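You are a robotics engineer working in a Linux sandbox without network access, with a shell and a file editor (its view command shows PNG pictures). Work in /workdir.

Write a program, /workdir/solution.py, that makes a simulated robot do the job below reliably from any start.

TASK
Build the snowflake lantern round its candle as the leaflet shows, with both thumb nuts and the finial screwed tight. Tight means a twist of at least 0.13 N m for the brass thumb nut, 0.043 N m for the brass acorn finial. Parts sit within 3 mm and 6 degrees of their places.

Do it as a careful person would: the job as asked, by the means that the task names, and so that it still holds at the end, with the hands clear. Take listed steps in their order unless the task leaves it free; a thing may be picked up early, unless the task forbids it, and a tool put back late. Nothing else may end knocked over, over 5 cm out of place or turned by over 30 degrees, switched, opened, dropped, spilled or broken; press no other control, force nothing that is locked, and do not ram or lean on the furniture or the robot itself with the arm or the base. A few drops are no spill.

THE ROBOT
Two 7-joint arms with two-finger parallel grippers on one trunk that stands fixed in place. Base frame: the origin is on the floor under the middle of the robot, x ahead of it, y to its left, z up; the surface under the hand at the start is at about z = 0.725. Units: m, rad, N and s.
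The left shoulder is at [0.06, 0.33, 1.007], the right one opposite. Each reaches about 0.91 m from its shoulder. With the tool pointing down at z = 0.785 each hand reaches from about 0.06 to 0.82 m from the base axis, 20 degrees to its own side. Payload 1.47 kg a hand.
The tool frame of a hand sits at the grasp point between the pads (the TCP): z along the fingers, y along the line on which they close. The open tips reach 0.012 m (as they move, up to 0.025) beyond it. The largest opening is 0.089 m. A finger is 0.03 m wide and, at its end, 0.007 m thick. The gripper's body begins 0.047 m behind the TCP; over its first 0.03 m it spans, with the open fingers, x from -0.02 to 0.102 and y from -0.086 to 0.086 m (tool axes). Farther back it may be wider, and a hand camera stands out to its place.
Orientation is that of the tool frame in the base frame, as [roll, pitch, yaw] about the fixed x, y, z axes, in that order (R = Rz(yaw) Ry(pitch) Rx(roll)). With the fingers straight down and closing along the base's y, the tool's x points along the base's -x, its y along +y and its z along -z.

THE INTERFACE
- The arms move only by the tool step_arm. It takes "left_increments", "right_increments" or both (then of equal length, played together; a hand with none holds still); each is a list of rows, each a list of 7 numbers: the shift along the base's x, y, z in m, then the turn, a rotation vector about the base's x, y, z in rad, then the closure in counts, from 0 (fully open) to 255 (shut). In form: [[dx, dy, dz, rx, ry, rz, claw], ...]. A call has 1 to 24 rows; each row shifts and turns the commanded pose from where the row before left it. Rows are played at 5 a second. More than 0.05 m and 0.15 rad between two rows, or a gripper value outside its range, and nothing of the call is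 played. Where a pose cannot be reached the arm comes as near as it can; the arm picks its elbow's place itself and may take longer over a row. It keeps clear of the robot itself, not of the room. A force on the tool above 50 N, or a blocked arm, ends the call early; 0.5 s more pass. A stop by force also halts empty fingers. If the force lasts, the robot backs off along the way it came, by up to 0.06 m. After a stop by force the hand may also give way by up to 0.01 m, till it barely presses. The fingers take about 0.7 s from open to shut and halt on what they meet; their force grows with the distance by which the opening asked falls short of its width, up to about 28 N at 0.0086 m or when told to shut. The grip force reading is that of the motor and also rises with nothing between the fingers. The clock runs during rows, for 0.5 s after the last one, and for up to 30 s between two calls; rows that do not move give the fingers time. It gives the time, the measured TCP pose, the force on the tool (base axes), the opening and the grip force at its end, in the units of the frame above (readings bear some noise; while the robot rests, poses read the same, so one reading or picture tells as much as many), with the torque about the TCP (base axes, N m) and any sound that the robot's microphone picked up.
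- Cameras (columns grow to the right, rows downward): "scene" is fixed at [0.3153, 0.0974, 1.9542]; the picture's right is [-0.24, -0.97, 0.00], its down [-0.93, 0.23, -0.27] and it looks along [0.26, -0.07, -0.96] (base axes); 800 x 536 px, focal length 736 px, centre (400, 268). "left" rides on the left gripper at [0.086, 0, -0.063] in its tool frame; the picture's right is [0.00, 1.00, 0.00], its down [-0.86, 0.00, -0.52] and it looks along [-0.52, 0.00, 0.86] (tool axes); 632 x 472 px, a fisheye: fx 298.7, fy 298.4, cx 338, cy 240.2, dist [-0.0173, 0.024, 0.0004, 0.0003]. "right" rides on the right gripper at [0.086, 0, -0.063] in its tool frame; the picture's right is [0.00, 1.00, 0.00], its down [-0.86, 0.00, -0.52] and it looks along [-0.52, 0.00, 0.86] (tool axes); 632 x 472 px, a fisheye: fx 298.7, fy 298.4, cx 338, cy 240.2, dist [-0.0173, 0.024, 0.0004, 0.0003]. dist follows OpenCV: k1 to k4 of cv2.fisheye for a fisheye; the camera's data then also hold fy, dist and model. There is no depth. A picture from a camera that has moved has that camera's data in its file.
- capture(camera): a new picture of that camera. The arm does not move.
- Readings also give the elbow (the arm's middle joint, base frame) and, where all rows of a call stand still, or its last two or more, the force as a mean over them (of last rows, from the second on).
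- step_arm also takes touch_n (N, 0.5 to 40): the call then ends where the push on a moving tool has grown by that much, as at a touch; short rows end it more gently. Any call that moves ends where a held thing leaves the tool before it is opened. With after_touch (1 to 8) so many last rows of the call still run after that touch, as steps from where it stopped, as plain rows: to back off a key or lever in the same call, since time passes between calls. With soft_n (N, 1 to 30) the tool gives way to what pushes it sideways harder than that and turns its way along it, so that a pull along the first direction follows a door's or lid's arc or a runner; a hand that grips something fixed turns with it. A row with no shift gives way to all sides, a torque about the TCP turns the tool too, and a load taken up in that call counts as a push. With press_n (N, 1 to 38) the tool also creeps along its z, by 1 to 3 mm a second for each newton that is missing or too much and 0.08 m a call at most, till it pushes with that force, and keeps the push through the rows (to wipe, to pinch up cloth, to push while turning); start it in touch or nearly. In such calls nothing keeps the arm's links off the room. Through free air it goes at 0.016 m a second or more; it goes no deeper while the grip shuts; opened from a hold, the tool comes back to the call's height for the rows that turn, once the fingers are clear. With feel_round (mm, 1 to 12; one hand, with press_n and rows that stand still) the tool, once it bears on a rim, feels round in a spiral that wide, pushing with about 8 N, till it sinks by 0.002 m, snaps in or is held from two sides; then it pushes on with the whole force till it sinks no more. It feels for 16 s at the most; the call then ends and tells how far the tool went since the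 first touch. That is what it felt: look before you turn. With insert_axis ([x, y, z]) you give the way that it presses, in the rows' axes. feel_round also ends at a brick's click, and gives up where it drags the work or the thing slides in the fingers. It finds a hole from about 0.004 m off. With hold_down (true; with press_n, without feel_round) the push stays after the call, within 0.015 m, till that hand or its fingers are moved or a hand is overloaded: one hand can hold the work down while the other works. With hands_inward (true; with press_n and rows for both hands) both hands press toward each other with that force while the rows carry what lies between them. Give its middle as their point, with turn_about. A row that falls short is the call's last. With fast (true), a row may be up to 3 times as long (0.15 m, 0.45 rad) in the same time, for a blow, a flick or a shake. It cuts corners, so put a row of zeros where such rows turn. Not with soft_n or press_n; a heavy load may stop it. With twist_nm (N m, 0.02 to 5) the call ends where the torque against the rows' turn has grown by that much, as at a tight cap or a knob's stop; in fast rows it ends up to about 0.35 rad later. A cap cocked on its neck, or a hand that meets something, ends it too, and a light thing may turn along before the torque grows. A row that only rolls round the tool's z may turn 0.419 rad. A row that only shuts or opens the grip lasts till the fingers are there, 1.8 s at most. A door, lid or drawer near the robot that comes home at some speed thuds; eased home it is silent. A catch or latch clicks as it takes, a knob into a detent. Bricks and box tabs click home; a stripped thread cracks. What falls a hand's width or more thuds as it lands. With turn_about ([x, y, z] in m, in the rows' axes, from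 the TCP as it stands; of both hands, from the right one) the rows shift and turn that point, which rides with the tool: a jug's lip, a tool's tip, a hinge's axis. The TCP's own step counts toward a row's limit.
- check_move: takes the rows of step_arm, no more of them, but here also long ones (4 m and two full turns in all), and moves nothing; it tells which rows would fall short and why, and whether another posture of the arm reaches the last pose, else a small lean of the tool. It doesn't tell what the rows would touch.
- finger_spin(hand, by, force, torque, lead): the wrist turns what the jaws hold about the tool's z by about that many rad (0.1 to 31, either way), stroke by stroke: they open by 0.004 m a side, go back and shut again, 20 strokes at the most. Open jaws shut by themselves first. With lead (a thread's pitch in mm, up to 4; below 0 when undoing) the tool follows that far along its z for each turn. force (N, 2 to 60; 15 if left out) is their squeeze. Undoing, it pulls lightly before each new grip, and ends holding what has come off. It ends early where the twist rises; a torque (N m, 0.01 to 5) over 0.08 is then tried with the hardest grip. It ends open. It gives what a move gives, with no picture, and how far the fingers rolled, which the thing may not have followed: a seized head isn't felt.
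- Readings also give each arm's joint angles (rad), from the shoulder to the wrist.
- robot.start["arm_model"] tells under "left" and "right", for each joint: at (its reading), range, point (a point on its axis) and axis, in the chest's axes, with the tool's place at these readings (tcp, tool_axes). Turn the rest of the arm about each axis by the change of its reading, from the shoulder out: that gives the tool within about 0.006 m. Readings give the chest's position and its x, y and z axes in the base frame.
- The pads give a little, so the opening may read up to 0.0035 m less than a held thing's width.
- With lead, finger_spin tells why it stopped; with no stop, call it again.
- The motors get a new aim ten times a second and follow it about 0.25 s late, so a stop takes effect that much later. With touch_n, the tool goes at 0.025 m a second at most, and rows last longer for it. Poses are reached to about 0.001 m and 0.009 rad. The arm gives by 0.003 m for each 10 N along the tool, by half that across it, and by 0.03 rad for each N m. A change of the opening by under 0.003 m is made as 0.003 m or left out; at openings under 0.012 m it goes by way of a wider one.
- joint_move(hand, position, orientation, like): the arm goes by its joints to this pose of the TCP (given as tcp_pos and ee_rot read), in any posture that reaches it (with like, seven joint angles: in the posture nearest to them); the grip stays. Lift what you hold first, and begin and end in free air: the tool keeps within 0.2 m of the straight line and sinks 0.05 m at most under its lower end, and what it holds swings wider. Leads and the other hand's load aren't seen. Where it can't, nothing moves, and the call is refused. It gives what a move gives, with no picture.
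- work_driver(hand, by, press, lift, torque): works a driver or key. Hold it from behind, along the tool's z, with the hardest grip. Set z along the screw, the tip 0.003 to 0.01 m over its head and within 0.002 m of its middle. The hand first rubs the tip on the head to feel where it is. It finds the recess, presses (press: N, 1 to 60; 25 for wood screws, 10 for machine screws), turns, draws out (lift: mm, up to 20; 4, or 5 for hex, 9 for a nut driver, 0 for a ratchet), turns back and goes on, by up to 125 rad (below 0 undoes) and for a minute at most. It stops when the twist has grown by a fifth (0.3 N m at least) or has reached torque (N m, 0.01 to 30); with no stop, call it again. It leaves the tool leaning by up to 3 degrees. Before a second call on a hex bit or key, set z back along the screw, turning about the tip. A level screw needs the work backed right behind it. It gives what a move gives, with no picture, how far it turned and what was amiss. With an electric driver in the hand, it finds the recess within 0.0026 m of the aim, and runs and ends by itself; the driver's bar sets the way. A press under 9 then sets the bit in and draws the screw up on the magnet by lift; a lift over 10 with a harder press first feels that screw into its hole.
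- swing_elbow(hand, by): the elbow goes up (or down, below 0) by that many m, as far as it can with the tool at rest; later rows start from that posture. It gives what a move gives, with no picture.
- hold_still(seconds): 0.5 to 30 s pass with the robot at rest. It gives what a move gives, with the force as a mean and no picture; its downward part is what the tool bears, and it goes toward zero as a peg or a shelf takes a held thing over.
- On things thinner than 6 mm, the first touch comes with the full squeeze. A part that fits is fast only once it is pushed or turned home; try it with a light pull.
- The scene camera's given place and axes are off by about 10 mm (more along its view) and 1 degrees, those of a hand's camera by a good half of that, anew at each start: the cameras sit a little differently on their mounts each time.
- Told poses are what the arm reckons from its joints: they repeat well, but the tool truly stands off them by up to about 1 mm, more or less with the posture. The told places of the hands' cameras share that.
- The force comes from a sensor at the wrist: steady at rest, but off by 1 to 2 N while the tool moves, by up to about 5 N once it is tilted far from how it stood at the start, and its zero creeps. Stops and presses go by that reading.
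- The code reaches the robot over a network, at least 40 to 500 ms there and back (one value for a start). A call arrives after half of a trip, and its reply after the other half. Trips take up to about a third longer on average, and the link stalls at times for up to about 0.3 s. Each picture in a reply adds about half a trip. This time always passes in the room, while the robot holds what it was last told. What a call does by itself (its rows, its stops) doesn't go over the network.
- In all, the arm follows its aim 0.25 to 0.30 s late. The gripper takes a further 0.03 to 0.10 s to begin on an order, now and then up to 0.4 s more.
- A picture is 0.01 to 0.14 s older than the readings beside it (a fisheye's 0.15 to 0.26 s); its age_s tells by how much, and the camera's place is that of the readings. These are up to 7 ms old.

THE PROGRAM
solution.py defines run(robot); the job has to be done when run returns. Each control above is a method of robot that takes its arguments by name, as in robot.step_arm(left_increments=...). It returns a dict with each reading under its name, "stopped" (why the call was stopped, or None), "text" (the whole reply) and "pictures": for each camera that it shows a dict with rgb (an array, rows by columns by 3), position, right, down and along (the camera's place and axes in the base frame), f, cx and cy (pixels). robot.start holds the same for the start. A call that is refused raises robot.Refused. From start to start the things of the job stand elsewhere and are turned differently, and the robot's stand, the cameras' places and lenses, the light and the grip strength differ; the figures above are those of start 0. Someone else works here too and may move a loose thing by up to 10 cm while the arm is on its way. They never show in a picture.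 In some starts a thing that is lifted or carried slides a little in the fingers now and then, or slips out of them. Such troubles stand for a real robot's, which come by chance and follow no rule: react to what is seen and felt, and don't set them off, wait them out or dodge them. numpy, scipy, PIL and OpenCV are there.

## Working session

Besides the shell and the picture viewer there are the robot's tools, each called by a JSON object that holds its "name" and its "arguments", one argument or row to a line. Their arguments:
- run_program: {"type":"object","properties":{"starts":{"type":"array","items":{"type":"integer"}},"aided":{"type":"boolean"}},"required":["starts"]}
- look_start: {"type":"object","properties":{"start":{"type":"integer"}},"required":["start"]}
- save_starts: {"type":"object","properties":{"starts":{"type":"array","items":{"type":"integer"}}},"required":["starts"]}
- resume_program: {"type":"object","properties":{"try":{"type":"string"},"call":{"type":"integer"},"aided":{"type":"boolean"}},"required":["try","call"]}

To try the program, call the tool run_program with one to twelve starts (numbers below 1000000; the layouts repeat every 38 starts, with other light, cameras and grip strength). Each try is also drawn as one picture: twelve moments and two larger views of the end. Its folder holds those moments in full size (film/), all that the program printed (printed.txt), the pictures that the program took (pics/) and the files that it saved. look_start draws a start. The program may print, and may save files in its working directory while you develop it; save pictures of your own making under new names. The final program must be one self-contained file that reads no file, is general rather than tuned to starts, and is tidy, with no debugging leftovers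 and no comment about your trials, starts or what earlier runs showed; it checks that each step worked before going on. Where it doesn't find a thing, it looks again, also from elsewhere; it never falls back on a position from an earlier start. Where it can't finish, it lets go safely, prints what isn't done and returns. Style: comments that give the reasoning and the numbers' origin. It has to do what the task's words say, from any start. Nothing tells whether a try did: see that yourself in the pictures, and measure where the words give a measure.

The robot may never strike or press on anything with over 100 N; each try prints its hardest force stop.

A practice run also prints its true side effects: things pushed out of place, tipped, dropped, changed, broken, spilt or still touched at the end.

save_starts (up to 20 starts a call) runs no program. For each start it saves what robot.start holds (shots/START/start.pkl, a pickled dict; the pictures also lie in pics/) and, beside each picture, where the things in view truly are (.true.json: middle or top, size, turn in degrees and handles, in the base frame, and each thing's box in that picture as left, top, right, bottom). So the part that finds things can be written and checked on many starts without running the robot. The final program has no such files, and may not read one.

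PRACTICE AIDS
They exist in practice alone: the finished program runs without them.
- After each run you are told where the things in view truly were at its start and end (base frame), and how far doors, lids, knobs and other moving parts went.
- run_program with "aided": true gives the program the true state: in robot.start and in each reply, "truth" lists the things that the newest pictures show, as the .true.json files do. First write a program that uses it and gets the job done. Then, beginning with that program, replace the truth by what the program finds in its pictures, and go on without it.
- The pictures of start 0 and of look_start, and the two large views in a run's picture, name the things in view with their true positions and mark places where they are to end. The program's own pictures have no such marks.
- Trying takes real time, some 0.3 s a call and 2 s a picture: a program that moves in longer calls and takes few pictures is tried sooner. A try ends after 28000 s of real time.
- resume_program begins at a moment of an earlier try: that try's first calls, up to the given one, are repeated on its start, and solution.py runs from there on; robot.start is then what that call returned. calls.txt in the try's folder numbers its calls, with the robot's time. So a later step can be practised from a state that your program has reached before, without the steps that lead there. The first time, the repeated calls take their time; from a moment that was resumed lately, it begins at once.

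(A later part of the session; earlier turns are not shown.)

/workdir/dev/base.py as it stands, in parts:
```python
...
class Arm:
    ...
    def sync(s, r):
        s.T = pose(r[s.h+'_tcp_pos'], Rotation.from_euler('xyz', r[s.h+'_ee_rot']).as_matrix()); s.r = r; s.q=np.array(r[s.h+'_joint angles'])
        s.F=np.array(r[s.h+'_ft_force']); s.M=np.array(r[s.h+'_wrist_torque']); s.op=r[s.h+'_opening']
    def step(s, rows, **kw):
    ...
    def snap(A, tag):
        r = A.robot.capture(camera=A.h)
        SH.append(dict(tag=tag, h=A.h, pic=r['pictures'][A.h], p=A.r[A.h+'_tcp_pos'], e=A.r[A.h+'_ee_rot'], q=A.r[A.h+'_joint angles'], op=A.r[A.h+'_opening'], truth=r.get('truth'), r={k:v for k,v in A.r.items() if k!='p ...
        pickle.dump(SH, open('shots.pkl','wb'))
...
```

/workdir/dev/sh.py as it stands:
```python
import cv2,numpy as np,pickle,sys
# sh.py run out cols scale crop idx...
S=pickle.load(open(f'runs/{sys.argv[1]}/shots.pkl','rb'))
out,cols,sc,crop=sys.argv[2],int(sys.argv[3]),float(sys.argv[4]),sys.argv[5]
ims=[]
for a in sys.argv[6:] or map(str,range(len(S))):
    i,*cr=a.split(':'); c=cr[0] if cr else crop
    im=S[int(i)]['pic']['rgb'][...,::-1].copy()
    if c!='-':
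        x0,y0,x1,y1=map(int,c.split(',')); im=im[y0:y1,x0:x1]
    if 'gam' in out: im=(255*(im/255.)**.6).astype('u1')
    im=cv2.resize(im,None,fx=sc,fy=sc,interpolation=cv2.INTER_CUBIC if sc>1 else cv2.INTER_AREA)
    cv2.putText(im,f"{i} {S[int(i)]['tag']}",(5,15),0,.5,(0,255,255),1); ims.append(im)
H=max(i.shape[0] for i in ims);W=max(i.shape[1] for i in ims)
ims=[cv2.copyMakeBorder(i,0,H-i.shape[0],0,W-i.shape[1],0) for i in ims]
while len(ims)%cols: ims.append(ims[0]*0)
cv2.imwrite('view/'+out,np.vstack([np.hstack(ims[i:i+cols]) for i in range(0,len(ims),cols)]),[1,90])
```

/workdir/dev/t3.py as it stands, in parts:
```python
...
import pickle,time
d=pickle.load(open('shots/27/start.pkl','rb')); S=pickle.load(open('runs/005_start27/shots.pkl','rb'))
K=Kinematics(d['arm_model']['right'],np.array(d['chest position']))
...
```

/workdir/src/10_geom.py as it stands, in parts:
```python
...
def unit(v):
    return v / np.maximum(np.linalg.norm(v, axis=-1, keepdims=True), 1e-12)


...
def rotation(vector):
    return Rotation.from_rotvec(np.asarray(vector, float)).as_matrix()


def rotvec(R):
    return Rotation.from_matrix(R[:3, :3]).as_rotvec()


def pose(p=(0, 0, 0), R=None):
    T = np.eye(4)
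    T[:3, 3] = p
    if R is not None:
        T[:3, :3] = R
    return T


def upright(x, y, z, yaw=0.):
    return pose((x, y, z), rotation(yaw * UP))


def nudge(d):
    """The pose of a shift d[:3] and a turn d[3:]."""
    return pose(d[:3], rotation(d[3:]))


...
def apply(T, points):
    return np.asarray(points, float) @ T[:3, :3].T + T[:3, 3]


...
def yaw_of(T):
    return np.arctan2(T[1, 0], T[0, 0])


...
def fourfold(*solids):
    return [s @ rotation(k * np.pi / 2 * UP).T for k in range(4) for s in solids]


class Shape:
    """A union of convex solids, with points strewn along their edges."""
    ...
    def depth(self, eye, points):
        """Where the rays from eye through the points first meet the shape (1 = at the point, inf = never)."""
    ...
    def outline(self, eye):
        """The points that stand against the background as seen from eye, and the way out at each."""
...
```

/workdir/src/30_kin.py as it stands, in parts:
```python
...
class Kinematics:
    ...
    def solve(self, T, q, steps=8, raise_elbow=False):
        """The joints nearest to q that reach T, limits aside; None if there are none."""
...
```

View /workdir/view/a.jpg

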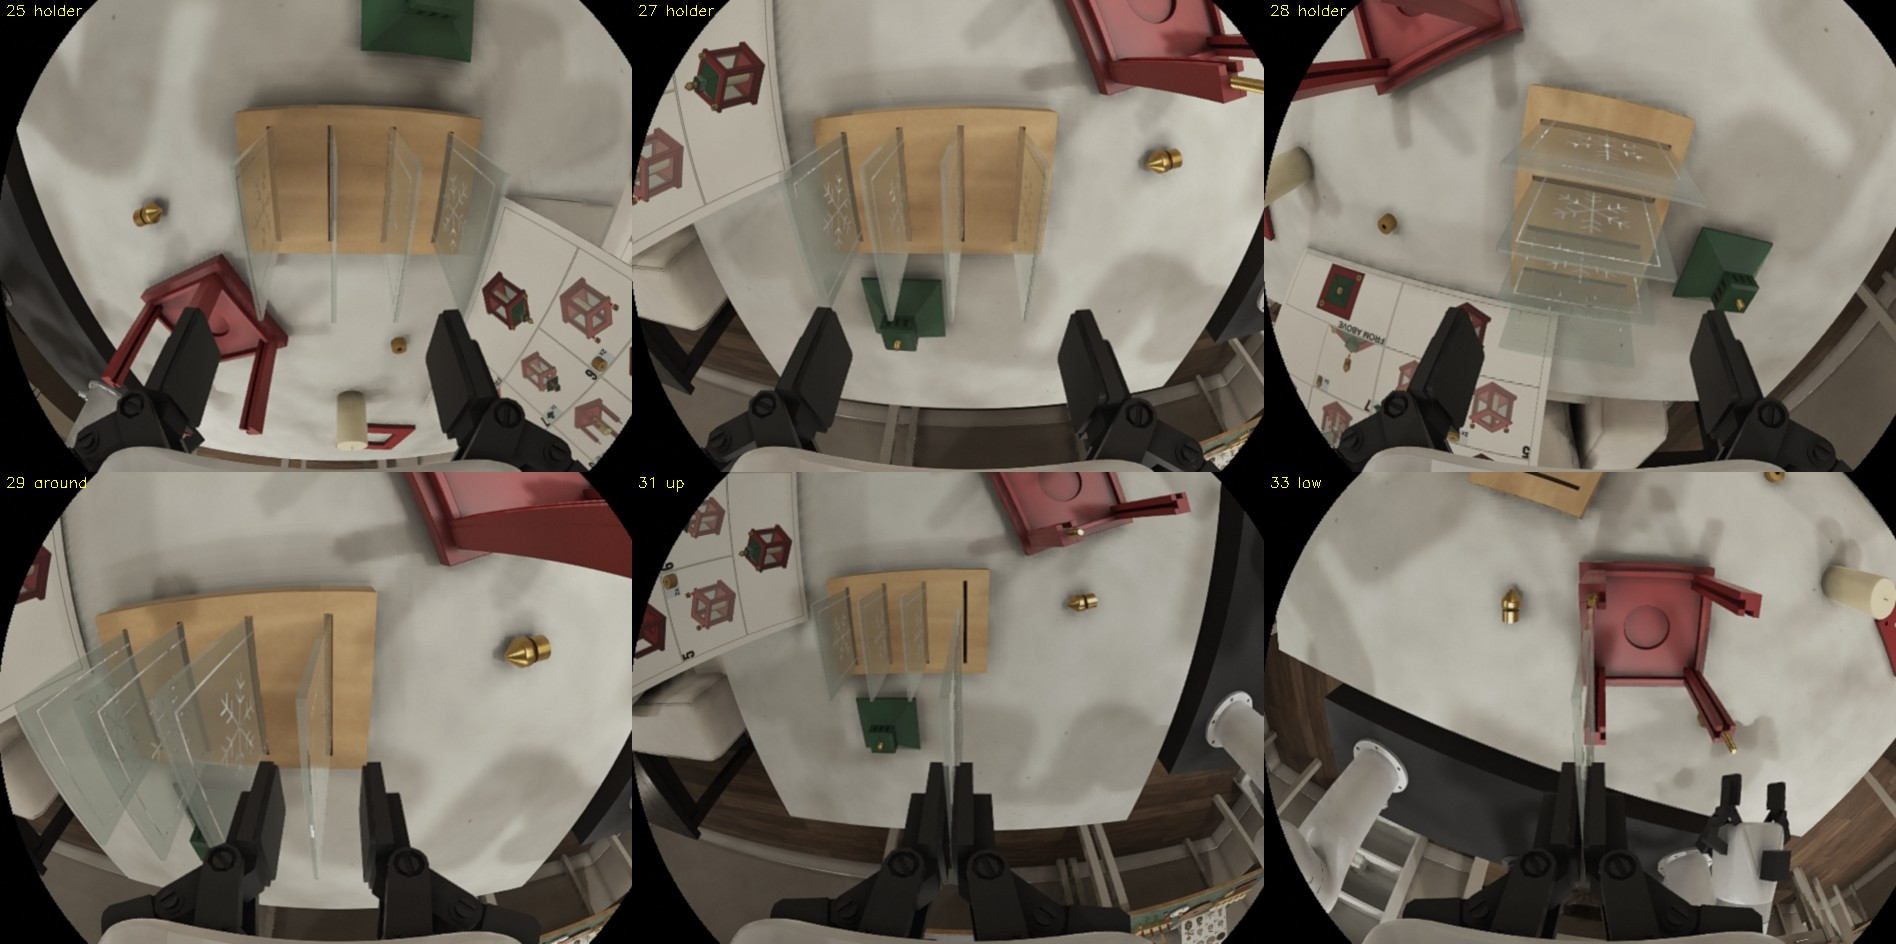

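View /workdir/view/b.jpg

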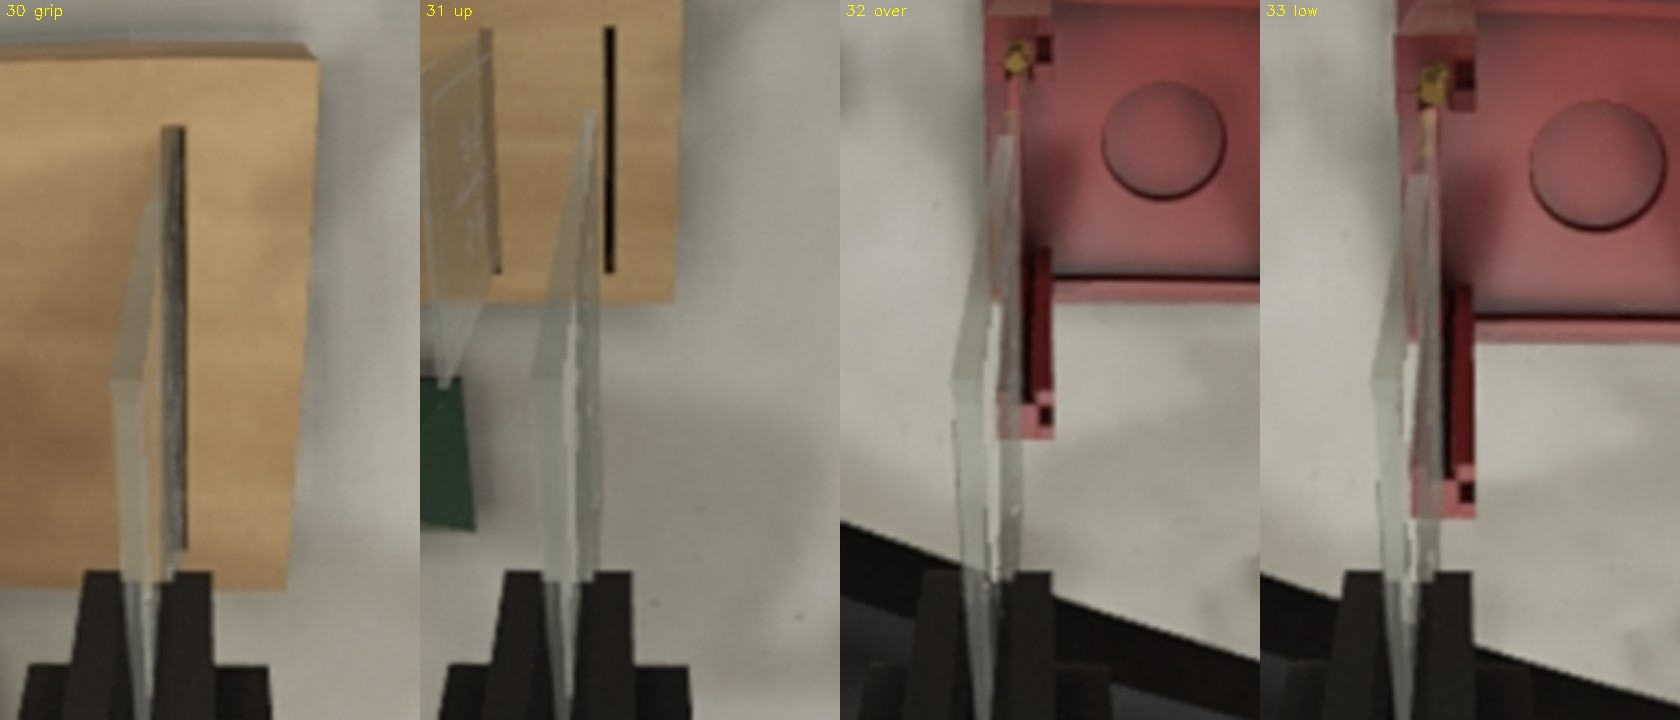

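```bash
cd /workdir; python3 dev/sh.py 007_start27 a.jpg 4 1.3 160,60,520,360 7 9 11 14 17 19 22 23
```

```text
(no output)
```

View /workdir/view/a.jpg

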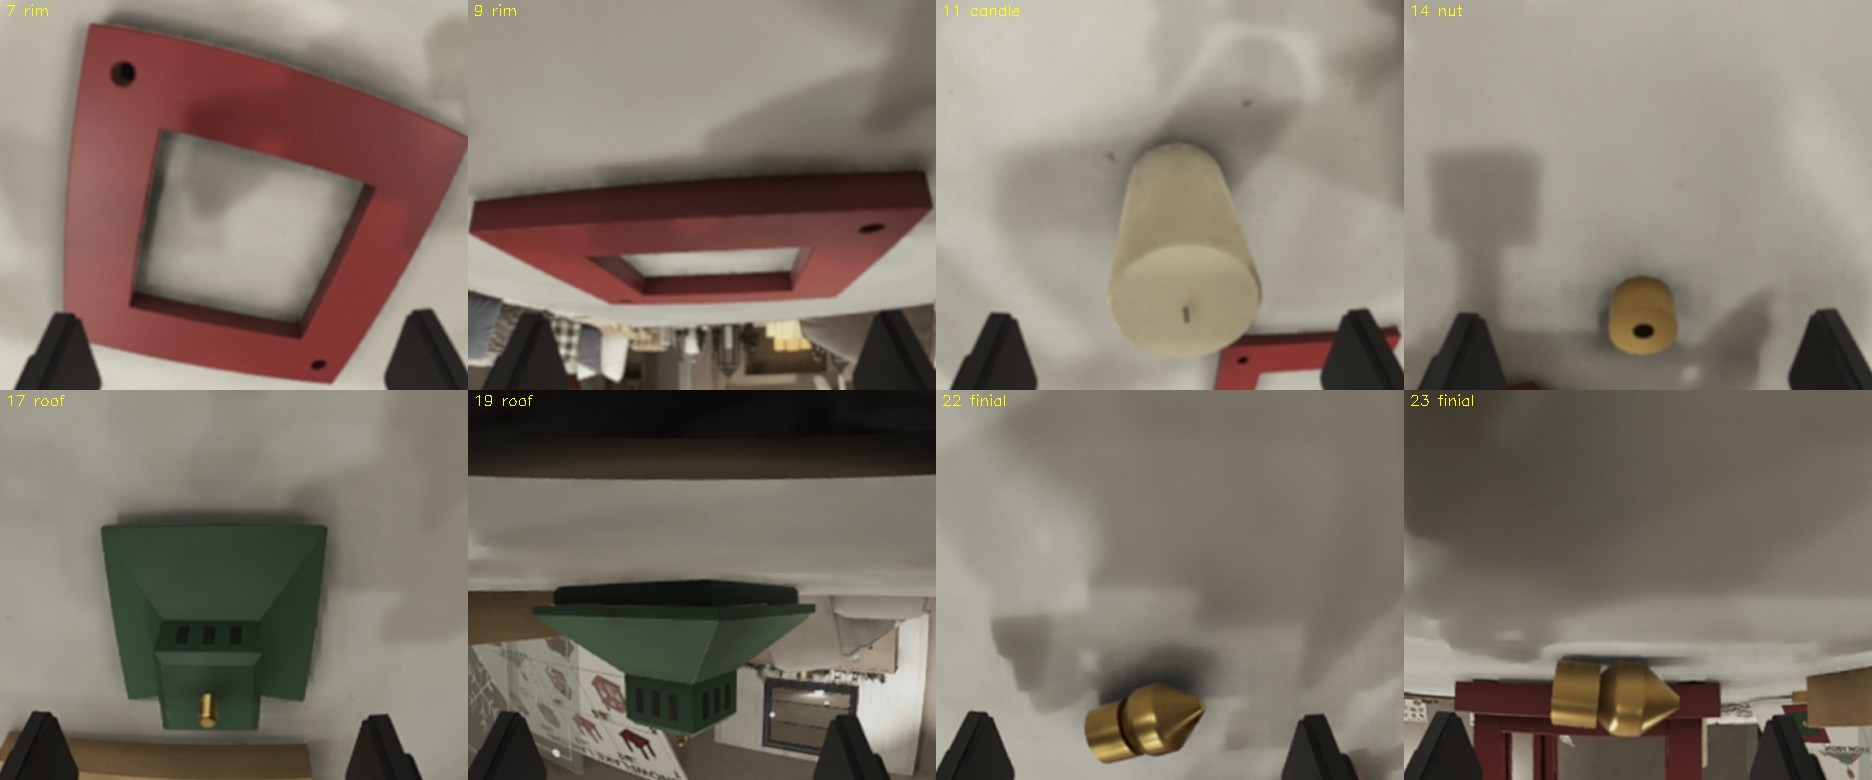

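```bash
cd /workdir; cat > src/40_vision.py <<'E'
# ---------------------------------------------------------------- vision

# The camera on its nominal mount, in the tool frame: it looks 31.1 degrees toward the fingers.
MOUNT = pose((0.086, 0, -0.063), rotation([0, -0.5429, 0]) @ rotation(np.pi / 2 * UP))

# How strongly a white-balanced colour is of a kind, as a share of its brightness, and the share that
# counts as the full colour. The table gives 0 in all of them, in light and in shade.
COLOURS = {
    'red': (lambda r, g, b: r - 2 * g + b, 0.14),
    'green': (lambda r, g, b: g - np.maximum(r, b - 4), 0.06),
    'wood': (lambda r, g, b: np.minimum(r, g) - b, 0.09),
    'brass': (lambda r, g, b: np.minimum(r, g) - b, 0.09),
    'cream': (lambda r, g, b: np.minimum(r, g) - b, 0.045),
}


class View:
    """A picture of a hand's camera, with the tool's pose and opening at that moment."""

    def __init__(self, picture, arm):
        self.lens, self.arm = {k: picture[k] for k in ('f', 'fy', 'cx', 'cy', 'dist')}, arm
        self.tool, self.hand = arm.at.copy(), hand_cover(arm.opening)
        self.raw = np.asarray(picture['rgb'], np.uint8)
        self.size = np.array(self.raw.shape[1::-1])
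        self.maps = {}

    @property
    def camera(self):
        return self.tool @ self.arm.mount

    @property
    def rgb(self):
        return self.raw * self.arm.balance

    def pixels(self, q):
        """Where points given in the camera's frame fall in the picture (OpenCV's fisheye model)."""
        lens, r = self.lens, np.maximum(np.hypot(q[..., 0], q[..., 1]), 1e-12)
        angle = np.arctan2(r, q[..., 2])
        scale = angle * np.polyval([*lens['dist'][::-1], 1], angle ** 2) / r
        return np.stack([lens['cx'] + lens['f'] * scale * q[..., 0], lens['cy'] + lens['fy'] * scale * q[..., 1]], -1)

    def project(self, points):
        return self.pixels(apply(inv(self.camera), points))

    def inside(self, uv, margin=4):
        """In the picture, within the lens's circle of 330 px, and above the gripper's body at its foot."""
        centred = np.hypot(uv[..., 0] - self.lens['cx'], uv[..., 1] - self.lens['cy']) < 330 - margin
        return centred & (uv > margin).all(-1) & (uv < self.size - [margin, 50]).all(-1)

    def shows(self, points):
        """Whether points lie in the picture with no finger before them."""
        return self.inside(self.project(points)) & (
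            self.hand.depth(self.arm.mount[:3, 3], apply(inv(self.tool), points)) > 1)

    def map(self, kind):
        """The picture as linear light, or as the strength (0 to 1) of a colour."""
        if kind not in self.maps:
            rgb = self.rgb.astype(np.float32)
            if kind == 'light':
                self.maps[kind] = (rgb / 255) ** 2.2
                return self.maps[kind]
            rgb = cv2.GaussianBlur(rgb, (0, 0), .7)
            if kind == 'black':
                value = (110 - rgb.max(2)) / 60
            else:
                share, full = COLOURS[kind]
                value = share(*rgb.transpose(2, 0, 1)) / (rgb.sum(2) + 40) / full
                if kind == 'cream':   # wood and brass are twice as yellow
                    value = np.minimum(value, 4 - 1.5 * value)
                if kind == 'brass':   # a flat brass face may mirror a lamp and burn out
                    value = np.maximum(value, (cv2.GaussianBlur(self.raw[..., 0], (0, 0), .7) - 240.) / 10)
            self.maps[kind] = np.clip(value, 0, 1).astype(np.float32)
        return self.maps[kind]

    def sample(self, kind, uv):
        grid = uv.reshape(len(uv), -1, 2).astype(np.float32)
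        values = cv2.remap(self.map(kind), grid, None, cv2.INTER_LINEAR, borderMode=cv2.BORDER_REPLICATE)
        return values.reshape(uv.shape[:-1] + values.shape[2:])

    def edges(self, shape, colour, T, reach, hiders=()):
        """Look for the outline of a shape at T within reach pixels of where it should be.
        Gives the model's points, the pixels found, the normals there, and how many were looked for."""
        seen = inv(self.camera) @ T
        i, out = shape.outline(inv(seen)[:3, 3])
        points = shape.points[i]
        world = apply(T, points)
        keep = self.inside(self.project(world)) if colour == 'black' else self.shows(world)
        for other, where in hiders:
            keep &= other.depth(apply(inv(where), self.camera[:3, 3]), apply(inv(where), world)) > 1
        i, out, points = i[keep], out[keep], points[keep]
        if not len(i):
            return points, np.zeros((0, 2)), np.zeros((0, 2)), 0
        uv = self.pixels(apply(seen, points))
        along = unit(self.pixels(apply(seen, points + 1e-4 * shape.along[i])) - uv)
        normal = along[:, ::-1] * [-1, 1]
        normal *= np.sign((normal * (self.pixels(apply(seen, points + 1e-4 * out)) - uv)).sum(1))[:, None]

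        def profile(kind, middle, steps):
            return self.sample(kind, middle[:, None, None] + steps[:, None, None] * normal[:, None, None]
                               + np.arange(-1, 2)[:, None] * along[:, None, None]).mean(2)

        # First the step in colour, the nearer the better ...
        steps = np.arange(-reach - 2.5, reach + 2.6, .5)
        strength = profile(colour, uv, steps)
        drop = strength[:, :-10] - strength[:, 10:]
        best = np.argmax(np.minimum(drop, .7) + strength[:, 3:-7] - strength[:, 7:-3]
                         - .2 * abs(steps[5:-5]) / reach, axis=1)
        found = drop[np.arange(len(i)), best] > .35
        uv = uv + steps[5:-5][best, None] * normal
        # ... then, since blur mixes light linearly, the place where half of each side's light is there.
        steps = np.arange(-2.5, 2.6, .5)
        for _ in range(2):
            light = profile('light', uv, steps)
            contrast = light[:, 0] - light[:, -1]
            share = ((light - light[:, -1:]) * contrast[:, None]).sum(2) / ((contrast ** 2).sum(1)[:, None] + 1e-9)
            share = np.clip(share, 0, 1)
            uv = uv + (.25 * (share[:, 1:] + share[:, :-1]).sum(1) - 2.5)[:, None] * normal
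        return points[found], uv[found], normal[found], len(i)


def settle(residuals, x, spread, scale):
    """Robust least squares. spread is how far each unknown may be off zero, scale the size of an outlier."""
    free = np.flatnonzero(spread)
    for _ in range(4):
        r = residuals(x)
        J = np.array([(residuals(x + 1e-5 * np.eye(len(x))[k]) - r) / 1e-5 for k in free]).T
        # Neighbouring edge points err alike, so each counts as 1 px although it scatters by 0.2 px.
        w = 1 / (1 + (r / scale) ** 2) ** 1.5
        x = x.copy()
        x[free] -= np.linalg.solve(J.T @ (w[:, None] * J) + np.diag(spread[free] ** -2.),
                                   J.T @ (w * r) + x[free] / spread[free] ** 2)
    return x


def fit(shape, colour, views, T, spread, reaches=(10, 6, 3, 2), hiders=()):
    """Fit a shape's pose to its outline. Gives the pose and the share of the outline that was found."""
    x, spread = np.zeros(6), np.array(spread, float)
    for reach in reaches:
        found = [view.edges(shape, colour, T @ nudge(x), reach, hiders) for view in views]
        if sum(len(f[0]) for f in found) < 8:
            return T, 0.
        cameras = [inv(view.camera) @ T for view in views]

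        def residuals(x):
            return np.concatenate([((view.pixels(apply(camera @ nudge(x), points)) - uv) * normal).sum(1)
                                   for view, camera, (points, uv, normal, _) in zip(views, cameras, found)])

        x = settle(residuals, x, spread, max(.6, reach / 2.5))
    return T @ nudge(x), (abs(residuals(x)) < 1.2).sum() / sum(f[3] for f in found)


E
cat > src/20_parts.py <<'E'
def finger_reach(opening):
    """How far the tips stand beyond the TCP: they swing on 55 mm links (found by touching the table)."""
    return np.sqrt(0.055 ** 2 - (opening / 2 - 0.0085) ** 2) - 0.0293


def both_fingers(opening, *solids):
    """Solids given from the inner edge of a finger's tip, placed on both fingers."""
    return [(s + [0, opening / 2, finger_reach(opening)]) * [1, side, 1] for side in (1, -1) for s in solids]


def hand_cover(opening):
    """What the fingers and their links hide from the camera, with a margin."""
    return Shape(both_fingers(opening, box(-17, 17, -1, 9, -30, 1.5), box(-17, 17, -1, 15, -62, -20),
                              box(-22, 22, 2, 45, -85, -45)), spacing=1.)


E
cat > dev/vis.py <<'E'
for f in ('10_geom','20_parts','30_kin','40_vision'): exec(open(f'/workdir/src/{f}.py').read())
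import pickle,sys,time
from scipy.optimize import least_squares
class FA:
    def __init__(s): s.mount=MOUNT.copy(); s.balance=np.ones(3)
def mkview(arm,pic,p,e,op):
    arm.at=pose(p,Rotation.from_euler('xyz',e).as_matrix()); arm.opening=op; return View(pic,arm)
def wb(views):
    c=np.concatenate([v.raw[60:300:4,150:520:4].reshape(-1,3) for v in views]).astype(float)
    c=c[(c.min(1)>90)&(c.max(1)<245)&(c.max(1)/c.min(1).clip(1)<1.3)]; return np.median(c.mean(1,keepdims=True)/c,0)
def load(run,arms=None):
    S=pickle.load(open(f'/workdir/runs/{run}/shots.pkl','rb')); arms=arms or {'left':FA(),'right':FA()}
    V=[mkview(arms[s['h']],s['pic'],s['p'],s['e'],s['op']) for s in S]
    for v,s in zip(V,S): v.s=s
    for a in arms.values():
        w=[v for v in V if v.arm is a]
        if w: a.balance=wb(w)
    return V,arms
def overlay(v,items,sc=2,all_edges=False,crop=None,gam=1):
    im=cv2.resize((255*(v.raw[...,::-1]/255.)**gam).astype('u1'),None,fx=sc,fy=sc,interpolation=cv2.INTER_CUBIC)
    for shape,T in items:
        eye=apply(inv(T),v.camera[:3,3])
        i=np.flatnonzero(shape.depth(eye,shape.points)>.998) if all_edges else shape.outline(eye)[0]
        for a,b in v.project(apply(T,shape.points[i])): cv2.circle(im,(int(round((a+.5)*sc-.5)),int(round((b+.5)*sc-.5))),1 if sc>2 else 0,(0,255,0),-1)
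    if crop: im=im[int(crop[1]*sc):int(crop[3]*sc),int(crop[0]*sc):int(crop[2]*sc)]
    return im
def grid(ims,cols,name='a.jpg'):
    H=max(i.shape[0] for i in ims);W=max(i.shape[1] for i in ims)
    ims=[cv2.copyMakeBorder(i,0,H-i.shape[0],0,W-i.shape[1],0) for i in ims]
    while len(ims)%cols: ims.append(ims[0]*0)
    cv2.imwrite('/workdir/view/'+name,np.vstack([np.hstack(ims[i:i+cols]) for i in range(0,len(ims),cols)]),[1,90])
def rect(v,T,o,ex,ey,xr,yr,ppm=20,gr=2,gam=.6):
    xs=np.arange(xr[0],xr[1],1/ppm); ys=np.arange(yr[1],yr[0],-1/ppm); X,Y=np.meshgrid(xs,ys)
    uv=v.project(apply(T,(np.array(o,float)+X[...,None]*ex+Y[...,None]*ey)*1e-3)).astype('f4')
    im=cv2.remap(v.raw[...,::-1].copy(),uv[...,0],uv[...,1],cv2.INTER_CUBIC); im=(255*(im/255.)**gam).astype('u1')
    for x in np.arange(np.ceil(xr[0]/gr)*gr,xr[1],gr):
        u=int(round((x-xr[0])*ppm)); cv2.putText(im,'%g'%x,(u-8,12),0,.35,(255,0,0),1)
        for y in np.arange(np.ceil(yr[0]/gr)*gr,yr[1],gr):
            w=int(round((yr[1]-y)*ppm)); cv2.circle(im,(u,w),1,(0,255,0),-1); cv2.putText(im,'%g'%y,(0,w+4),0,.35,(255,0,0),1)
    return im
X,Y,Z=np.eye(3)
E
cat > dev/t4.py <<'E'
exec(open('dev/vis.py').read())
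V,arms=load('007_start27')
arms['right'].mount=MOUNT@nudge(np.array([-4.66,3.26,2.41,9.52,9.88,5.91])*MM); arms['left'].mount=MOUNT@nudge(np.array([6.89,-2.44,-3.41,0.03,2.61,-0.16])*MM)
print(MOUNT.round(4),[a.balance for a in arms.values()])
def F(v): return (Shape(both_fingers(v.s['op'],box(-15,15,0,7,-50,0)),.001),v.tool)
grid([overlay(V[k],[F(V[k])],4,True,c,.5) for k,c in ((27,(110,290,260,450)),(27,(410,290,560,450)),(29,(190,280,340,440)),(0,(130,280,280,440)),(2,(330,270,480,430)),(5,(275,270,425,430)))],3)
E
python3 dev/t4.py
```

```text
[[ 0.     -0.8562 -0.5166  0.086 ]
 [ 1.      0.      0.      0.    ]
 [ 0.     -0.5166  0.8562 -0.063 ]
 [ 0.      0.      0.      1.    ]] [array([0.95333333, 0.98401826, 1.07142857]), array([0.95977011, 0.98333333, 1.06349206])]
```

View /workdir/view/a.jpg

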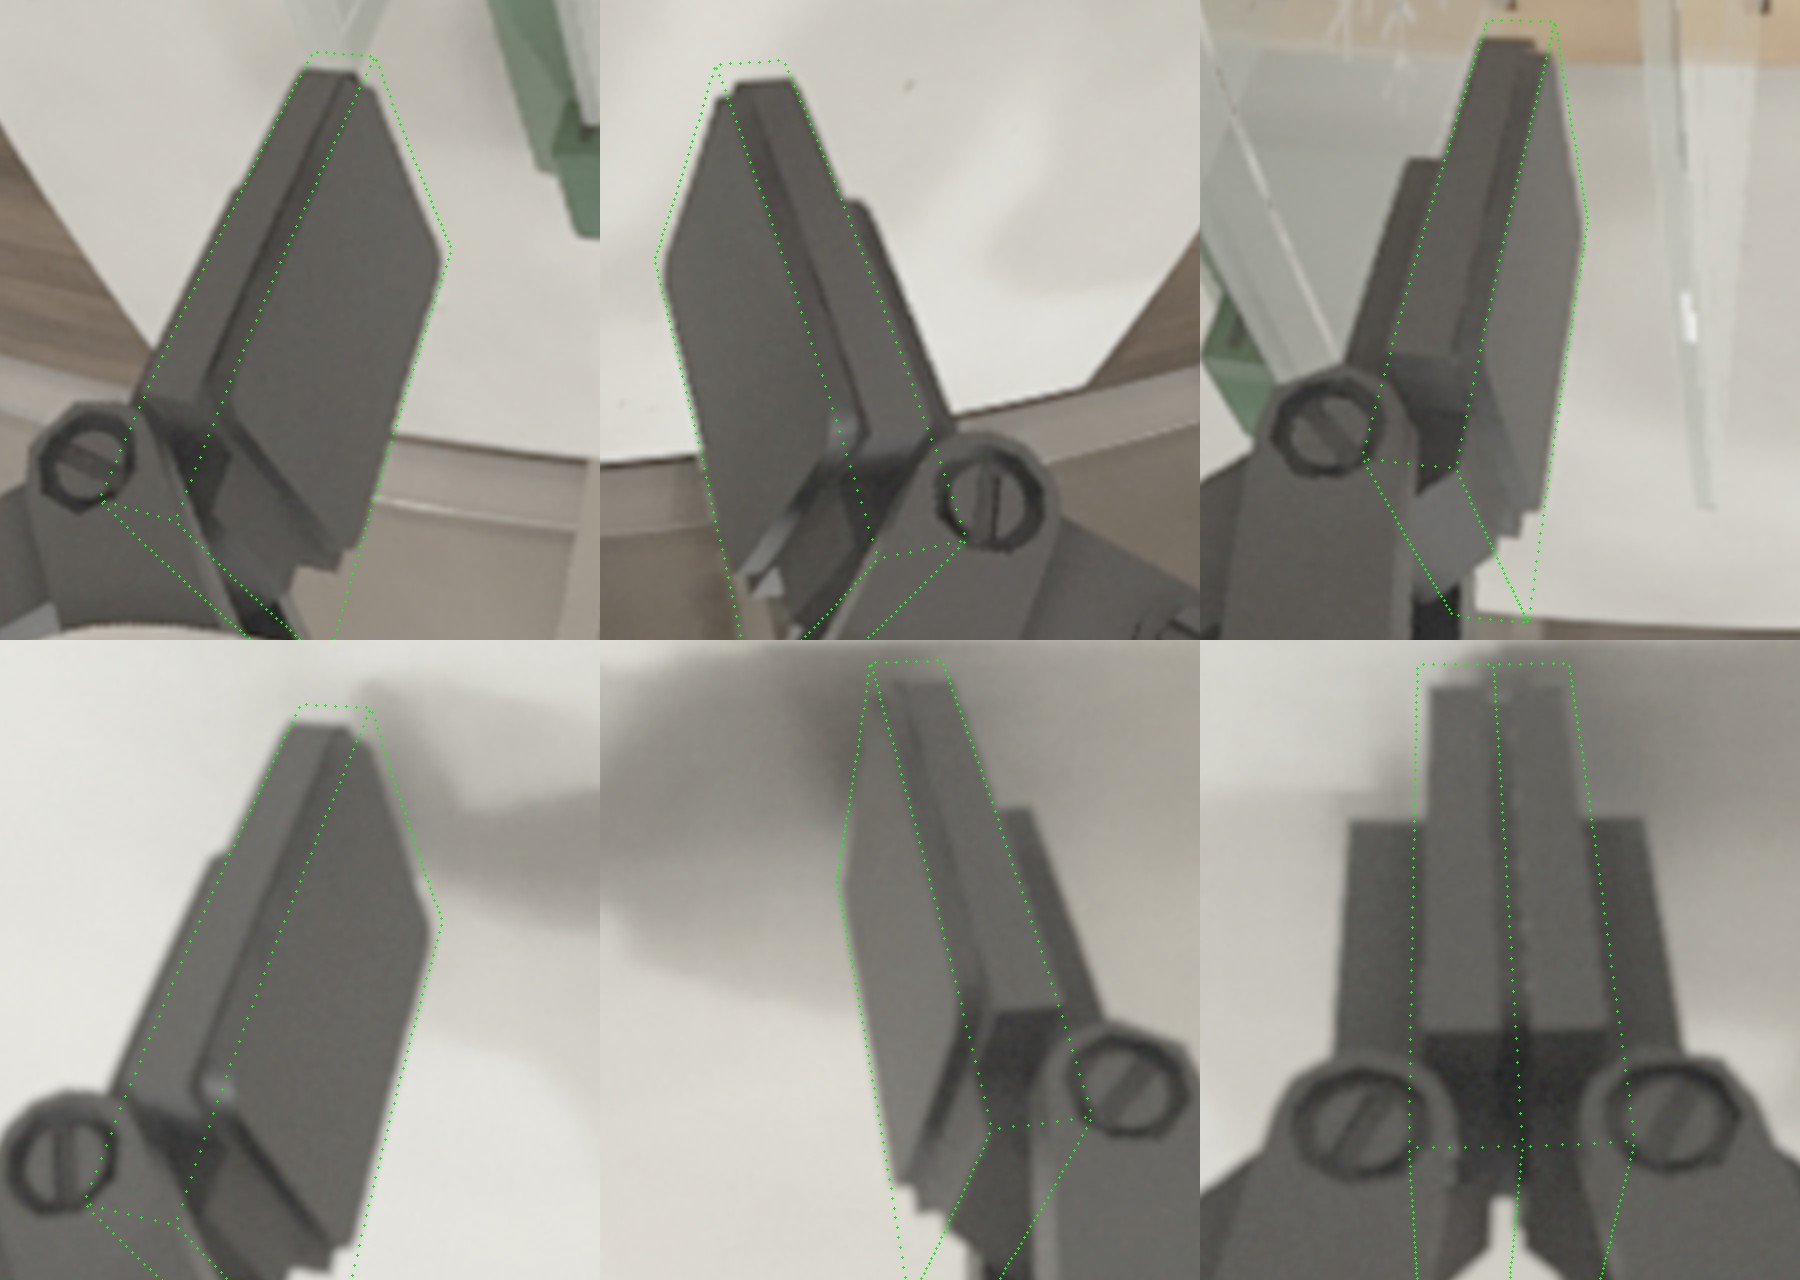

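```bash
cd /workdir; cat > dev/ba2.py <<'E'
exec(open('dev/vis.py').read())
V5,arms=load('005_start27'); V7,_=load('007_start27',arms)
V5=[s for k,s in enumerate(V5) if k not in (9,10,18)]
arms['right'].mount=MOUNT@nudge(np.array([-4.66,3.26,2.41,9.52,9.88,5.91])*MM); arms['left'].mount=MOUNT@nudge(np.array([6.89,-2.44,-3.41,0.03,2.61,-0.16])*MM)
AR=[arms['right'],arms['left']]; FV=[V7[k] for k in (0,1,2,3,4,6,7,8,10,13,14,16,17,21,22,25,27,29)]+V5[:3]
for st in range(0,14):
    d=pickle.load(open(f'shots/{st}/start.pkl','rb'))
    for h in ('left','right'):
        a=FA(); v=mkview(a,d['pictures'][h],d[h+'_tcp_pos'],d[h+'_ee_rot'],d[h+'_opening']); v.s={'op':d[h+'_opening']}; a.balance=wb([v]); AR.append(a); FV.append(v)
G=dict(pw=14.5,pz=-.5,py=0,pt=2,fw=15,fz=0,fy=6.6,rw=9,ry=12,rz=-14,dx=0,  B=74,z0=2.5,hb=20,a=65,b=47,zt=146.3,r1=65,hr=29,dz=0)
def fing(g,op): return both_fingers(op,*[s+[g['dx']*MM,0,0] for s in (box(-g['pw'],g['pw'],g['py'],g['pt'],-37,g['pz']),box(-g['fw'],g['fw'],g['pt'],g['fy'],-38,g['fz']),box(-g['rw'],g['rw'],g['fy'],g['ry'],-38,g['rz']))])
def frm(g): return [box(-g['B'],g['B'],-g['B'],g['B'],g['z0'],g['hb'])]+fourfold(box(g['b'],g['a'],g['b'],g['a'],g['hb'],g['zt']),box(58,g['r1'],-47,47,g['hb'],g['hr']))
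keys=list(G)
def lin(f,spacing):
    sh=Shape(f(G),spacing); dP=np.array([(Shape(f({**G,k:G[k]+.01}),counts=sh.counts).points-sh.points)/.01 for k in keys]); return sh,dP
from scipy.spatial import cKDTree
TF=upright(.4615,.0007,.725,np.radians(-155.2))
sig=np.array([1,1,.3,.1,1,.15,1,3,2,3,.01, .3,3,3,1,1,3,1,3,.01])
for it,reach in enumerate([25,16,8,5,3,2,2,2]):
    obs=[]; cache={}
    for v in FV:
        op=round(v.s['op'],4)
        if op not in cache: cache[op]=lin(lambda g:fing(g,op),.0015)
        sh,dP=cache[op]; P,uv,n,_=v.edges(sh,'black',v.tool,reach); i=cKDTree(sh.points).query(P)[1]; k=P[:,2]>finger_reach(op)-.031
        obs.append((v,0,P[k],dP[:,i[k]],uv[k],n[k]))
    sh,dP=lin(frm,.004)
    for v in V5:
        P,uv,n,_=v.edges(sh,'red',TF,min(reach,6)); i=cKDTree(sh.points).query(P)[1]; obs.append((v,1,P,dP[:,i],uv,n))
    N=len(keys)+6+6*len(AR); H=np.zeros((N,N)); b=np.zeros(N); RS=[]
    for v,kind,P,dP,uv,n in obs:
        ai=len(keys)+6+6*AR.index(v.arm); idx=np.r_[np.arange(len(keys)+6),ai+np.arange(6)]
        def res(z):
            Q=P+np.tensordot(z[:len(keys)],dP,1); C=v.arm.mount@nudge(z[-6:]*MM)
            return ((v.pixels(apply(inv(C)@(inv(v.tool)@TF@nudge(z[-12:-6]*MM) if kind else np.eye(4)),Q))-uv)*n).sum(1)
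        z=np.zeros(len(idx)); r=res(z); J=np.array([(res(z+.01*e)-r)/.01 for e in np.eye(len(z))]).T; w=1/(1+(r/max(.4,reach/2.5))**2)**1.5*(.3 if kind else 1)
        H[np.ix_(idx,idx)]+=J.T@(w[:,None]*J); b[idx]+=J.T@(w*r); RS.append((np.median(abs(r)),np.median(r),len(r)))
    if it==0: G0=dict(G)
    s=sig*(1 if it>2 else .001); pri=np.r_[s**-2.,[1e-4,1e-4,1e4,1,1,1e-4],np.full(6*len(AR),1/10**2)]
    cur=np.r_[[G[k]-G0[k] for k in keys],np.zeros(6),np.concatenate([np.r_[(inv(MOUNT)@a.mount)[:3,3],rotvec(inv(MOUNT)@a.mount)]*1e3 for a in AR])]
    d=-np.linalg.solve(H+np.diag(pri),b+pri*cur)
    for k,e in zip(keys,d): G[k]+=e
    TF=TF@nudge(d[len(keys):len(keys)+6]*MM)
    for j,a in enumerate(AR): a.mount=a.mount@nudge(d[len(keys)+6+6*j:][:6]*MM)
print({k:round(float(v),2) for k,v in G.items()}); print(TF[:3,3],np.degrees(yaw_of(TF)))
print(' '.join('%.2f/%.2f'%r[:2] for r in RS))
M=np.array([np.r_[(inv(MOUNT)@a.mount)[:3,3],rotvec(inv(MOUNT)@a.mount)]*1e3 for a in AR]); print(M[:6].round(2),M.mean(0).round(1),M.std(0).round(1))
pickle.dump((G,{h:arms[h].mount for h in arms}),open('dev/ba2.pkl','wb'))
grid([overlay(V7[k],[(Shape(fing(G,V7[k].s['op']),.001),V7[k].tool)],4,False,c,.5) for k,c in ((27,(110,290,260,420)),(27,(410,290,560,420)),(29,(190,280,340,410)))],3)
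E
time python3 dev/ba2.py
```

```text
{'pw': 14.18, 'pz': 0.17, 'py': -0.11, 'pt': 1.74, 'fw': 15.75, 'fz': -0.3, 'fy': 7.29, 'rw': 7.92, 'ry': 14.07, 'rz': -9.8, 'dx': -0.0, 'B': 73.83, 'z0': 2.22, 'hb': 18.16, 'a': 64.82, 'b': 47.05, 'zt': 144.21, 'r1': 65.37, 'hr': 28.71, 'dz': 0.0}
[0.46241235 0.00142297 0.72492428] -155.2410565186434
0.11/-0.06 0.21/0.06 0.23/0.22 0.42/0.39 0.30/0.30 0.10/-0.03 0.08/-0.02 0.10/-0.02 0.16/-0.05 0.12/-0.06 0.16/-0.12 0.10/-0.04 0.09/-0.04 0.09/-0.01 0.08/-0.01 0.09/-0.05 0.08/-0.02 0.20/0.20 0.10/-0.04 0.13/-0.08 0.13/-0.09 0.11/-0.01 0.13/-0.06 0.11/-0.05 0.09/-0.04 0.15/0.09 0.10/0.01 0.11/-0.01 0.10/0.02 0.11/-0.01 0.13/-0.06 0.11/-0.02 0.13/-0.05 0.08/0.00 0.17/0.01 0.16/0.04 0.14/-0.03 0.10/0.03 0.15/-0.06 0.15/-0.03 0.10/0.04 0.08/-0.01 0.14/0.01 1.10/-0.06 0.08/-0.01 0.12/0.06 0.09/0.00 0.11/-0.03 0.10/-0.03 0.22/0.01 0.16/-0.02 0.12/0.06 0.16/0.02 0.52/0.13 0.35/0.03 0.35/0.07 0.23/0.02 0.31/0.10 0.52/0.03 0.32/-0.10 0.15/-0.02 0.21/0.03 0.18/0.06 0.19/-0.08 0.33/-0.05 0.20/0.02 0.19/-0.05 0.32/-0.03 0.35/-0.16 0.19/-0.02 0.14/-0.01 0.52/0.09
[[-4.59  1.78  4.56  9.05  9.3   5.2 ]
 [ 6.89 -4.01 -1.6  -1.51  2.49  0.28]
 [ 2.71 -0.76 -4.33 -1.13  4.62 10.5 ]
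 [-2.59  3.97 -0.06  1.27 -6.26 -2.  ]
 [ 1.47  1.99  4.99  3.9   2.84 13.91]
 [ 4.94 -3.92  6.17  7.36 -0.35  4.72]] [ 0.7 -0.2  0.7  0.4  1.4  1.2] [4.1 2.9 5.7 3.5 4.1 5.5]
real	0m10.254s
user	0m9.652s
sys	0m0.671s
```

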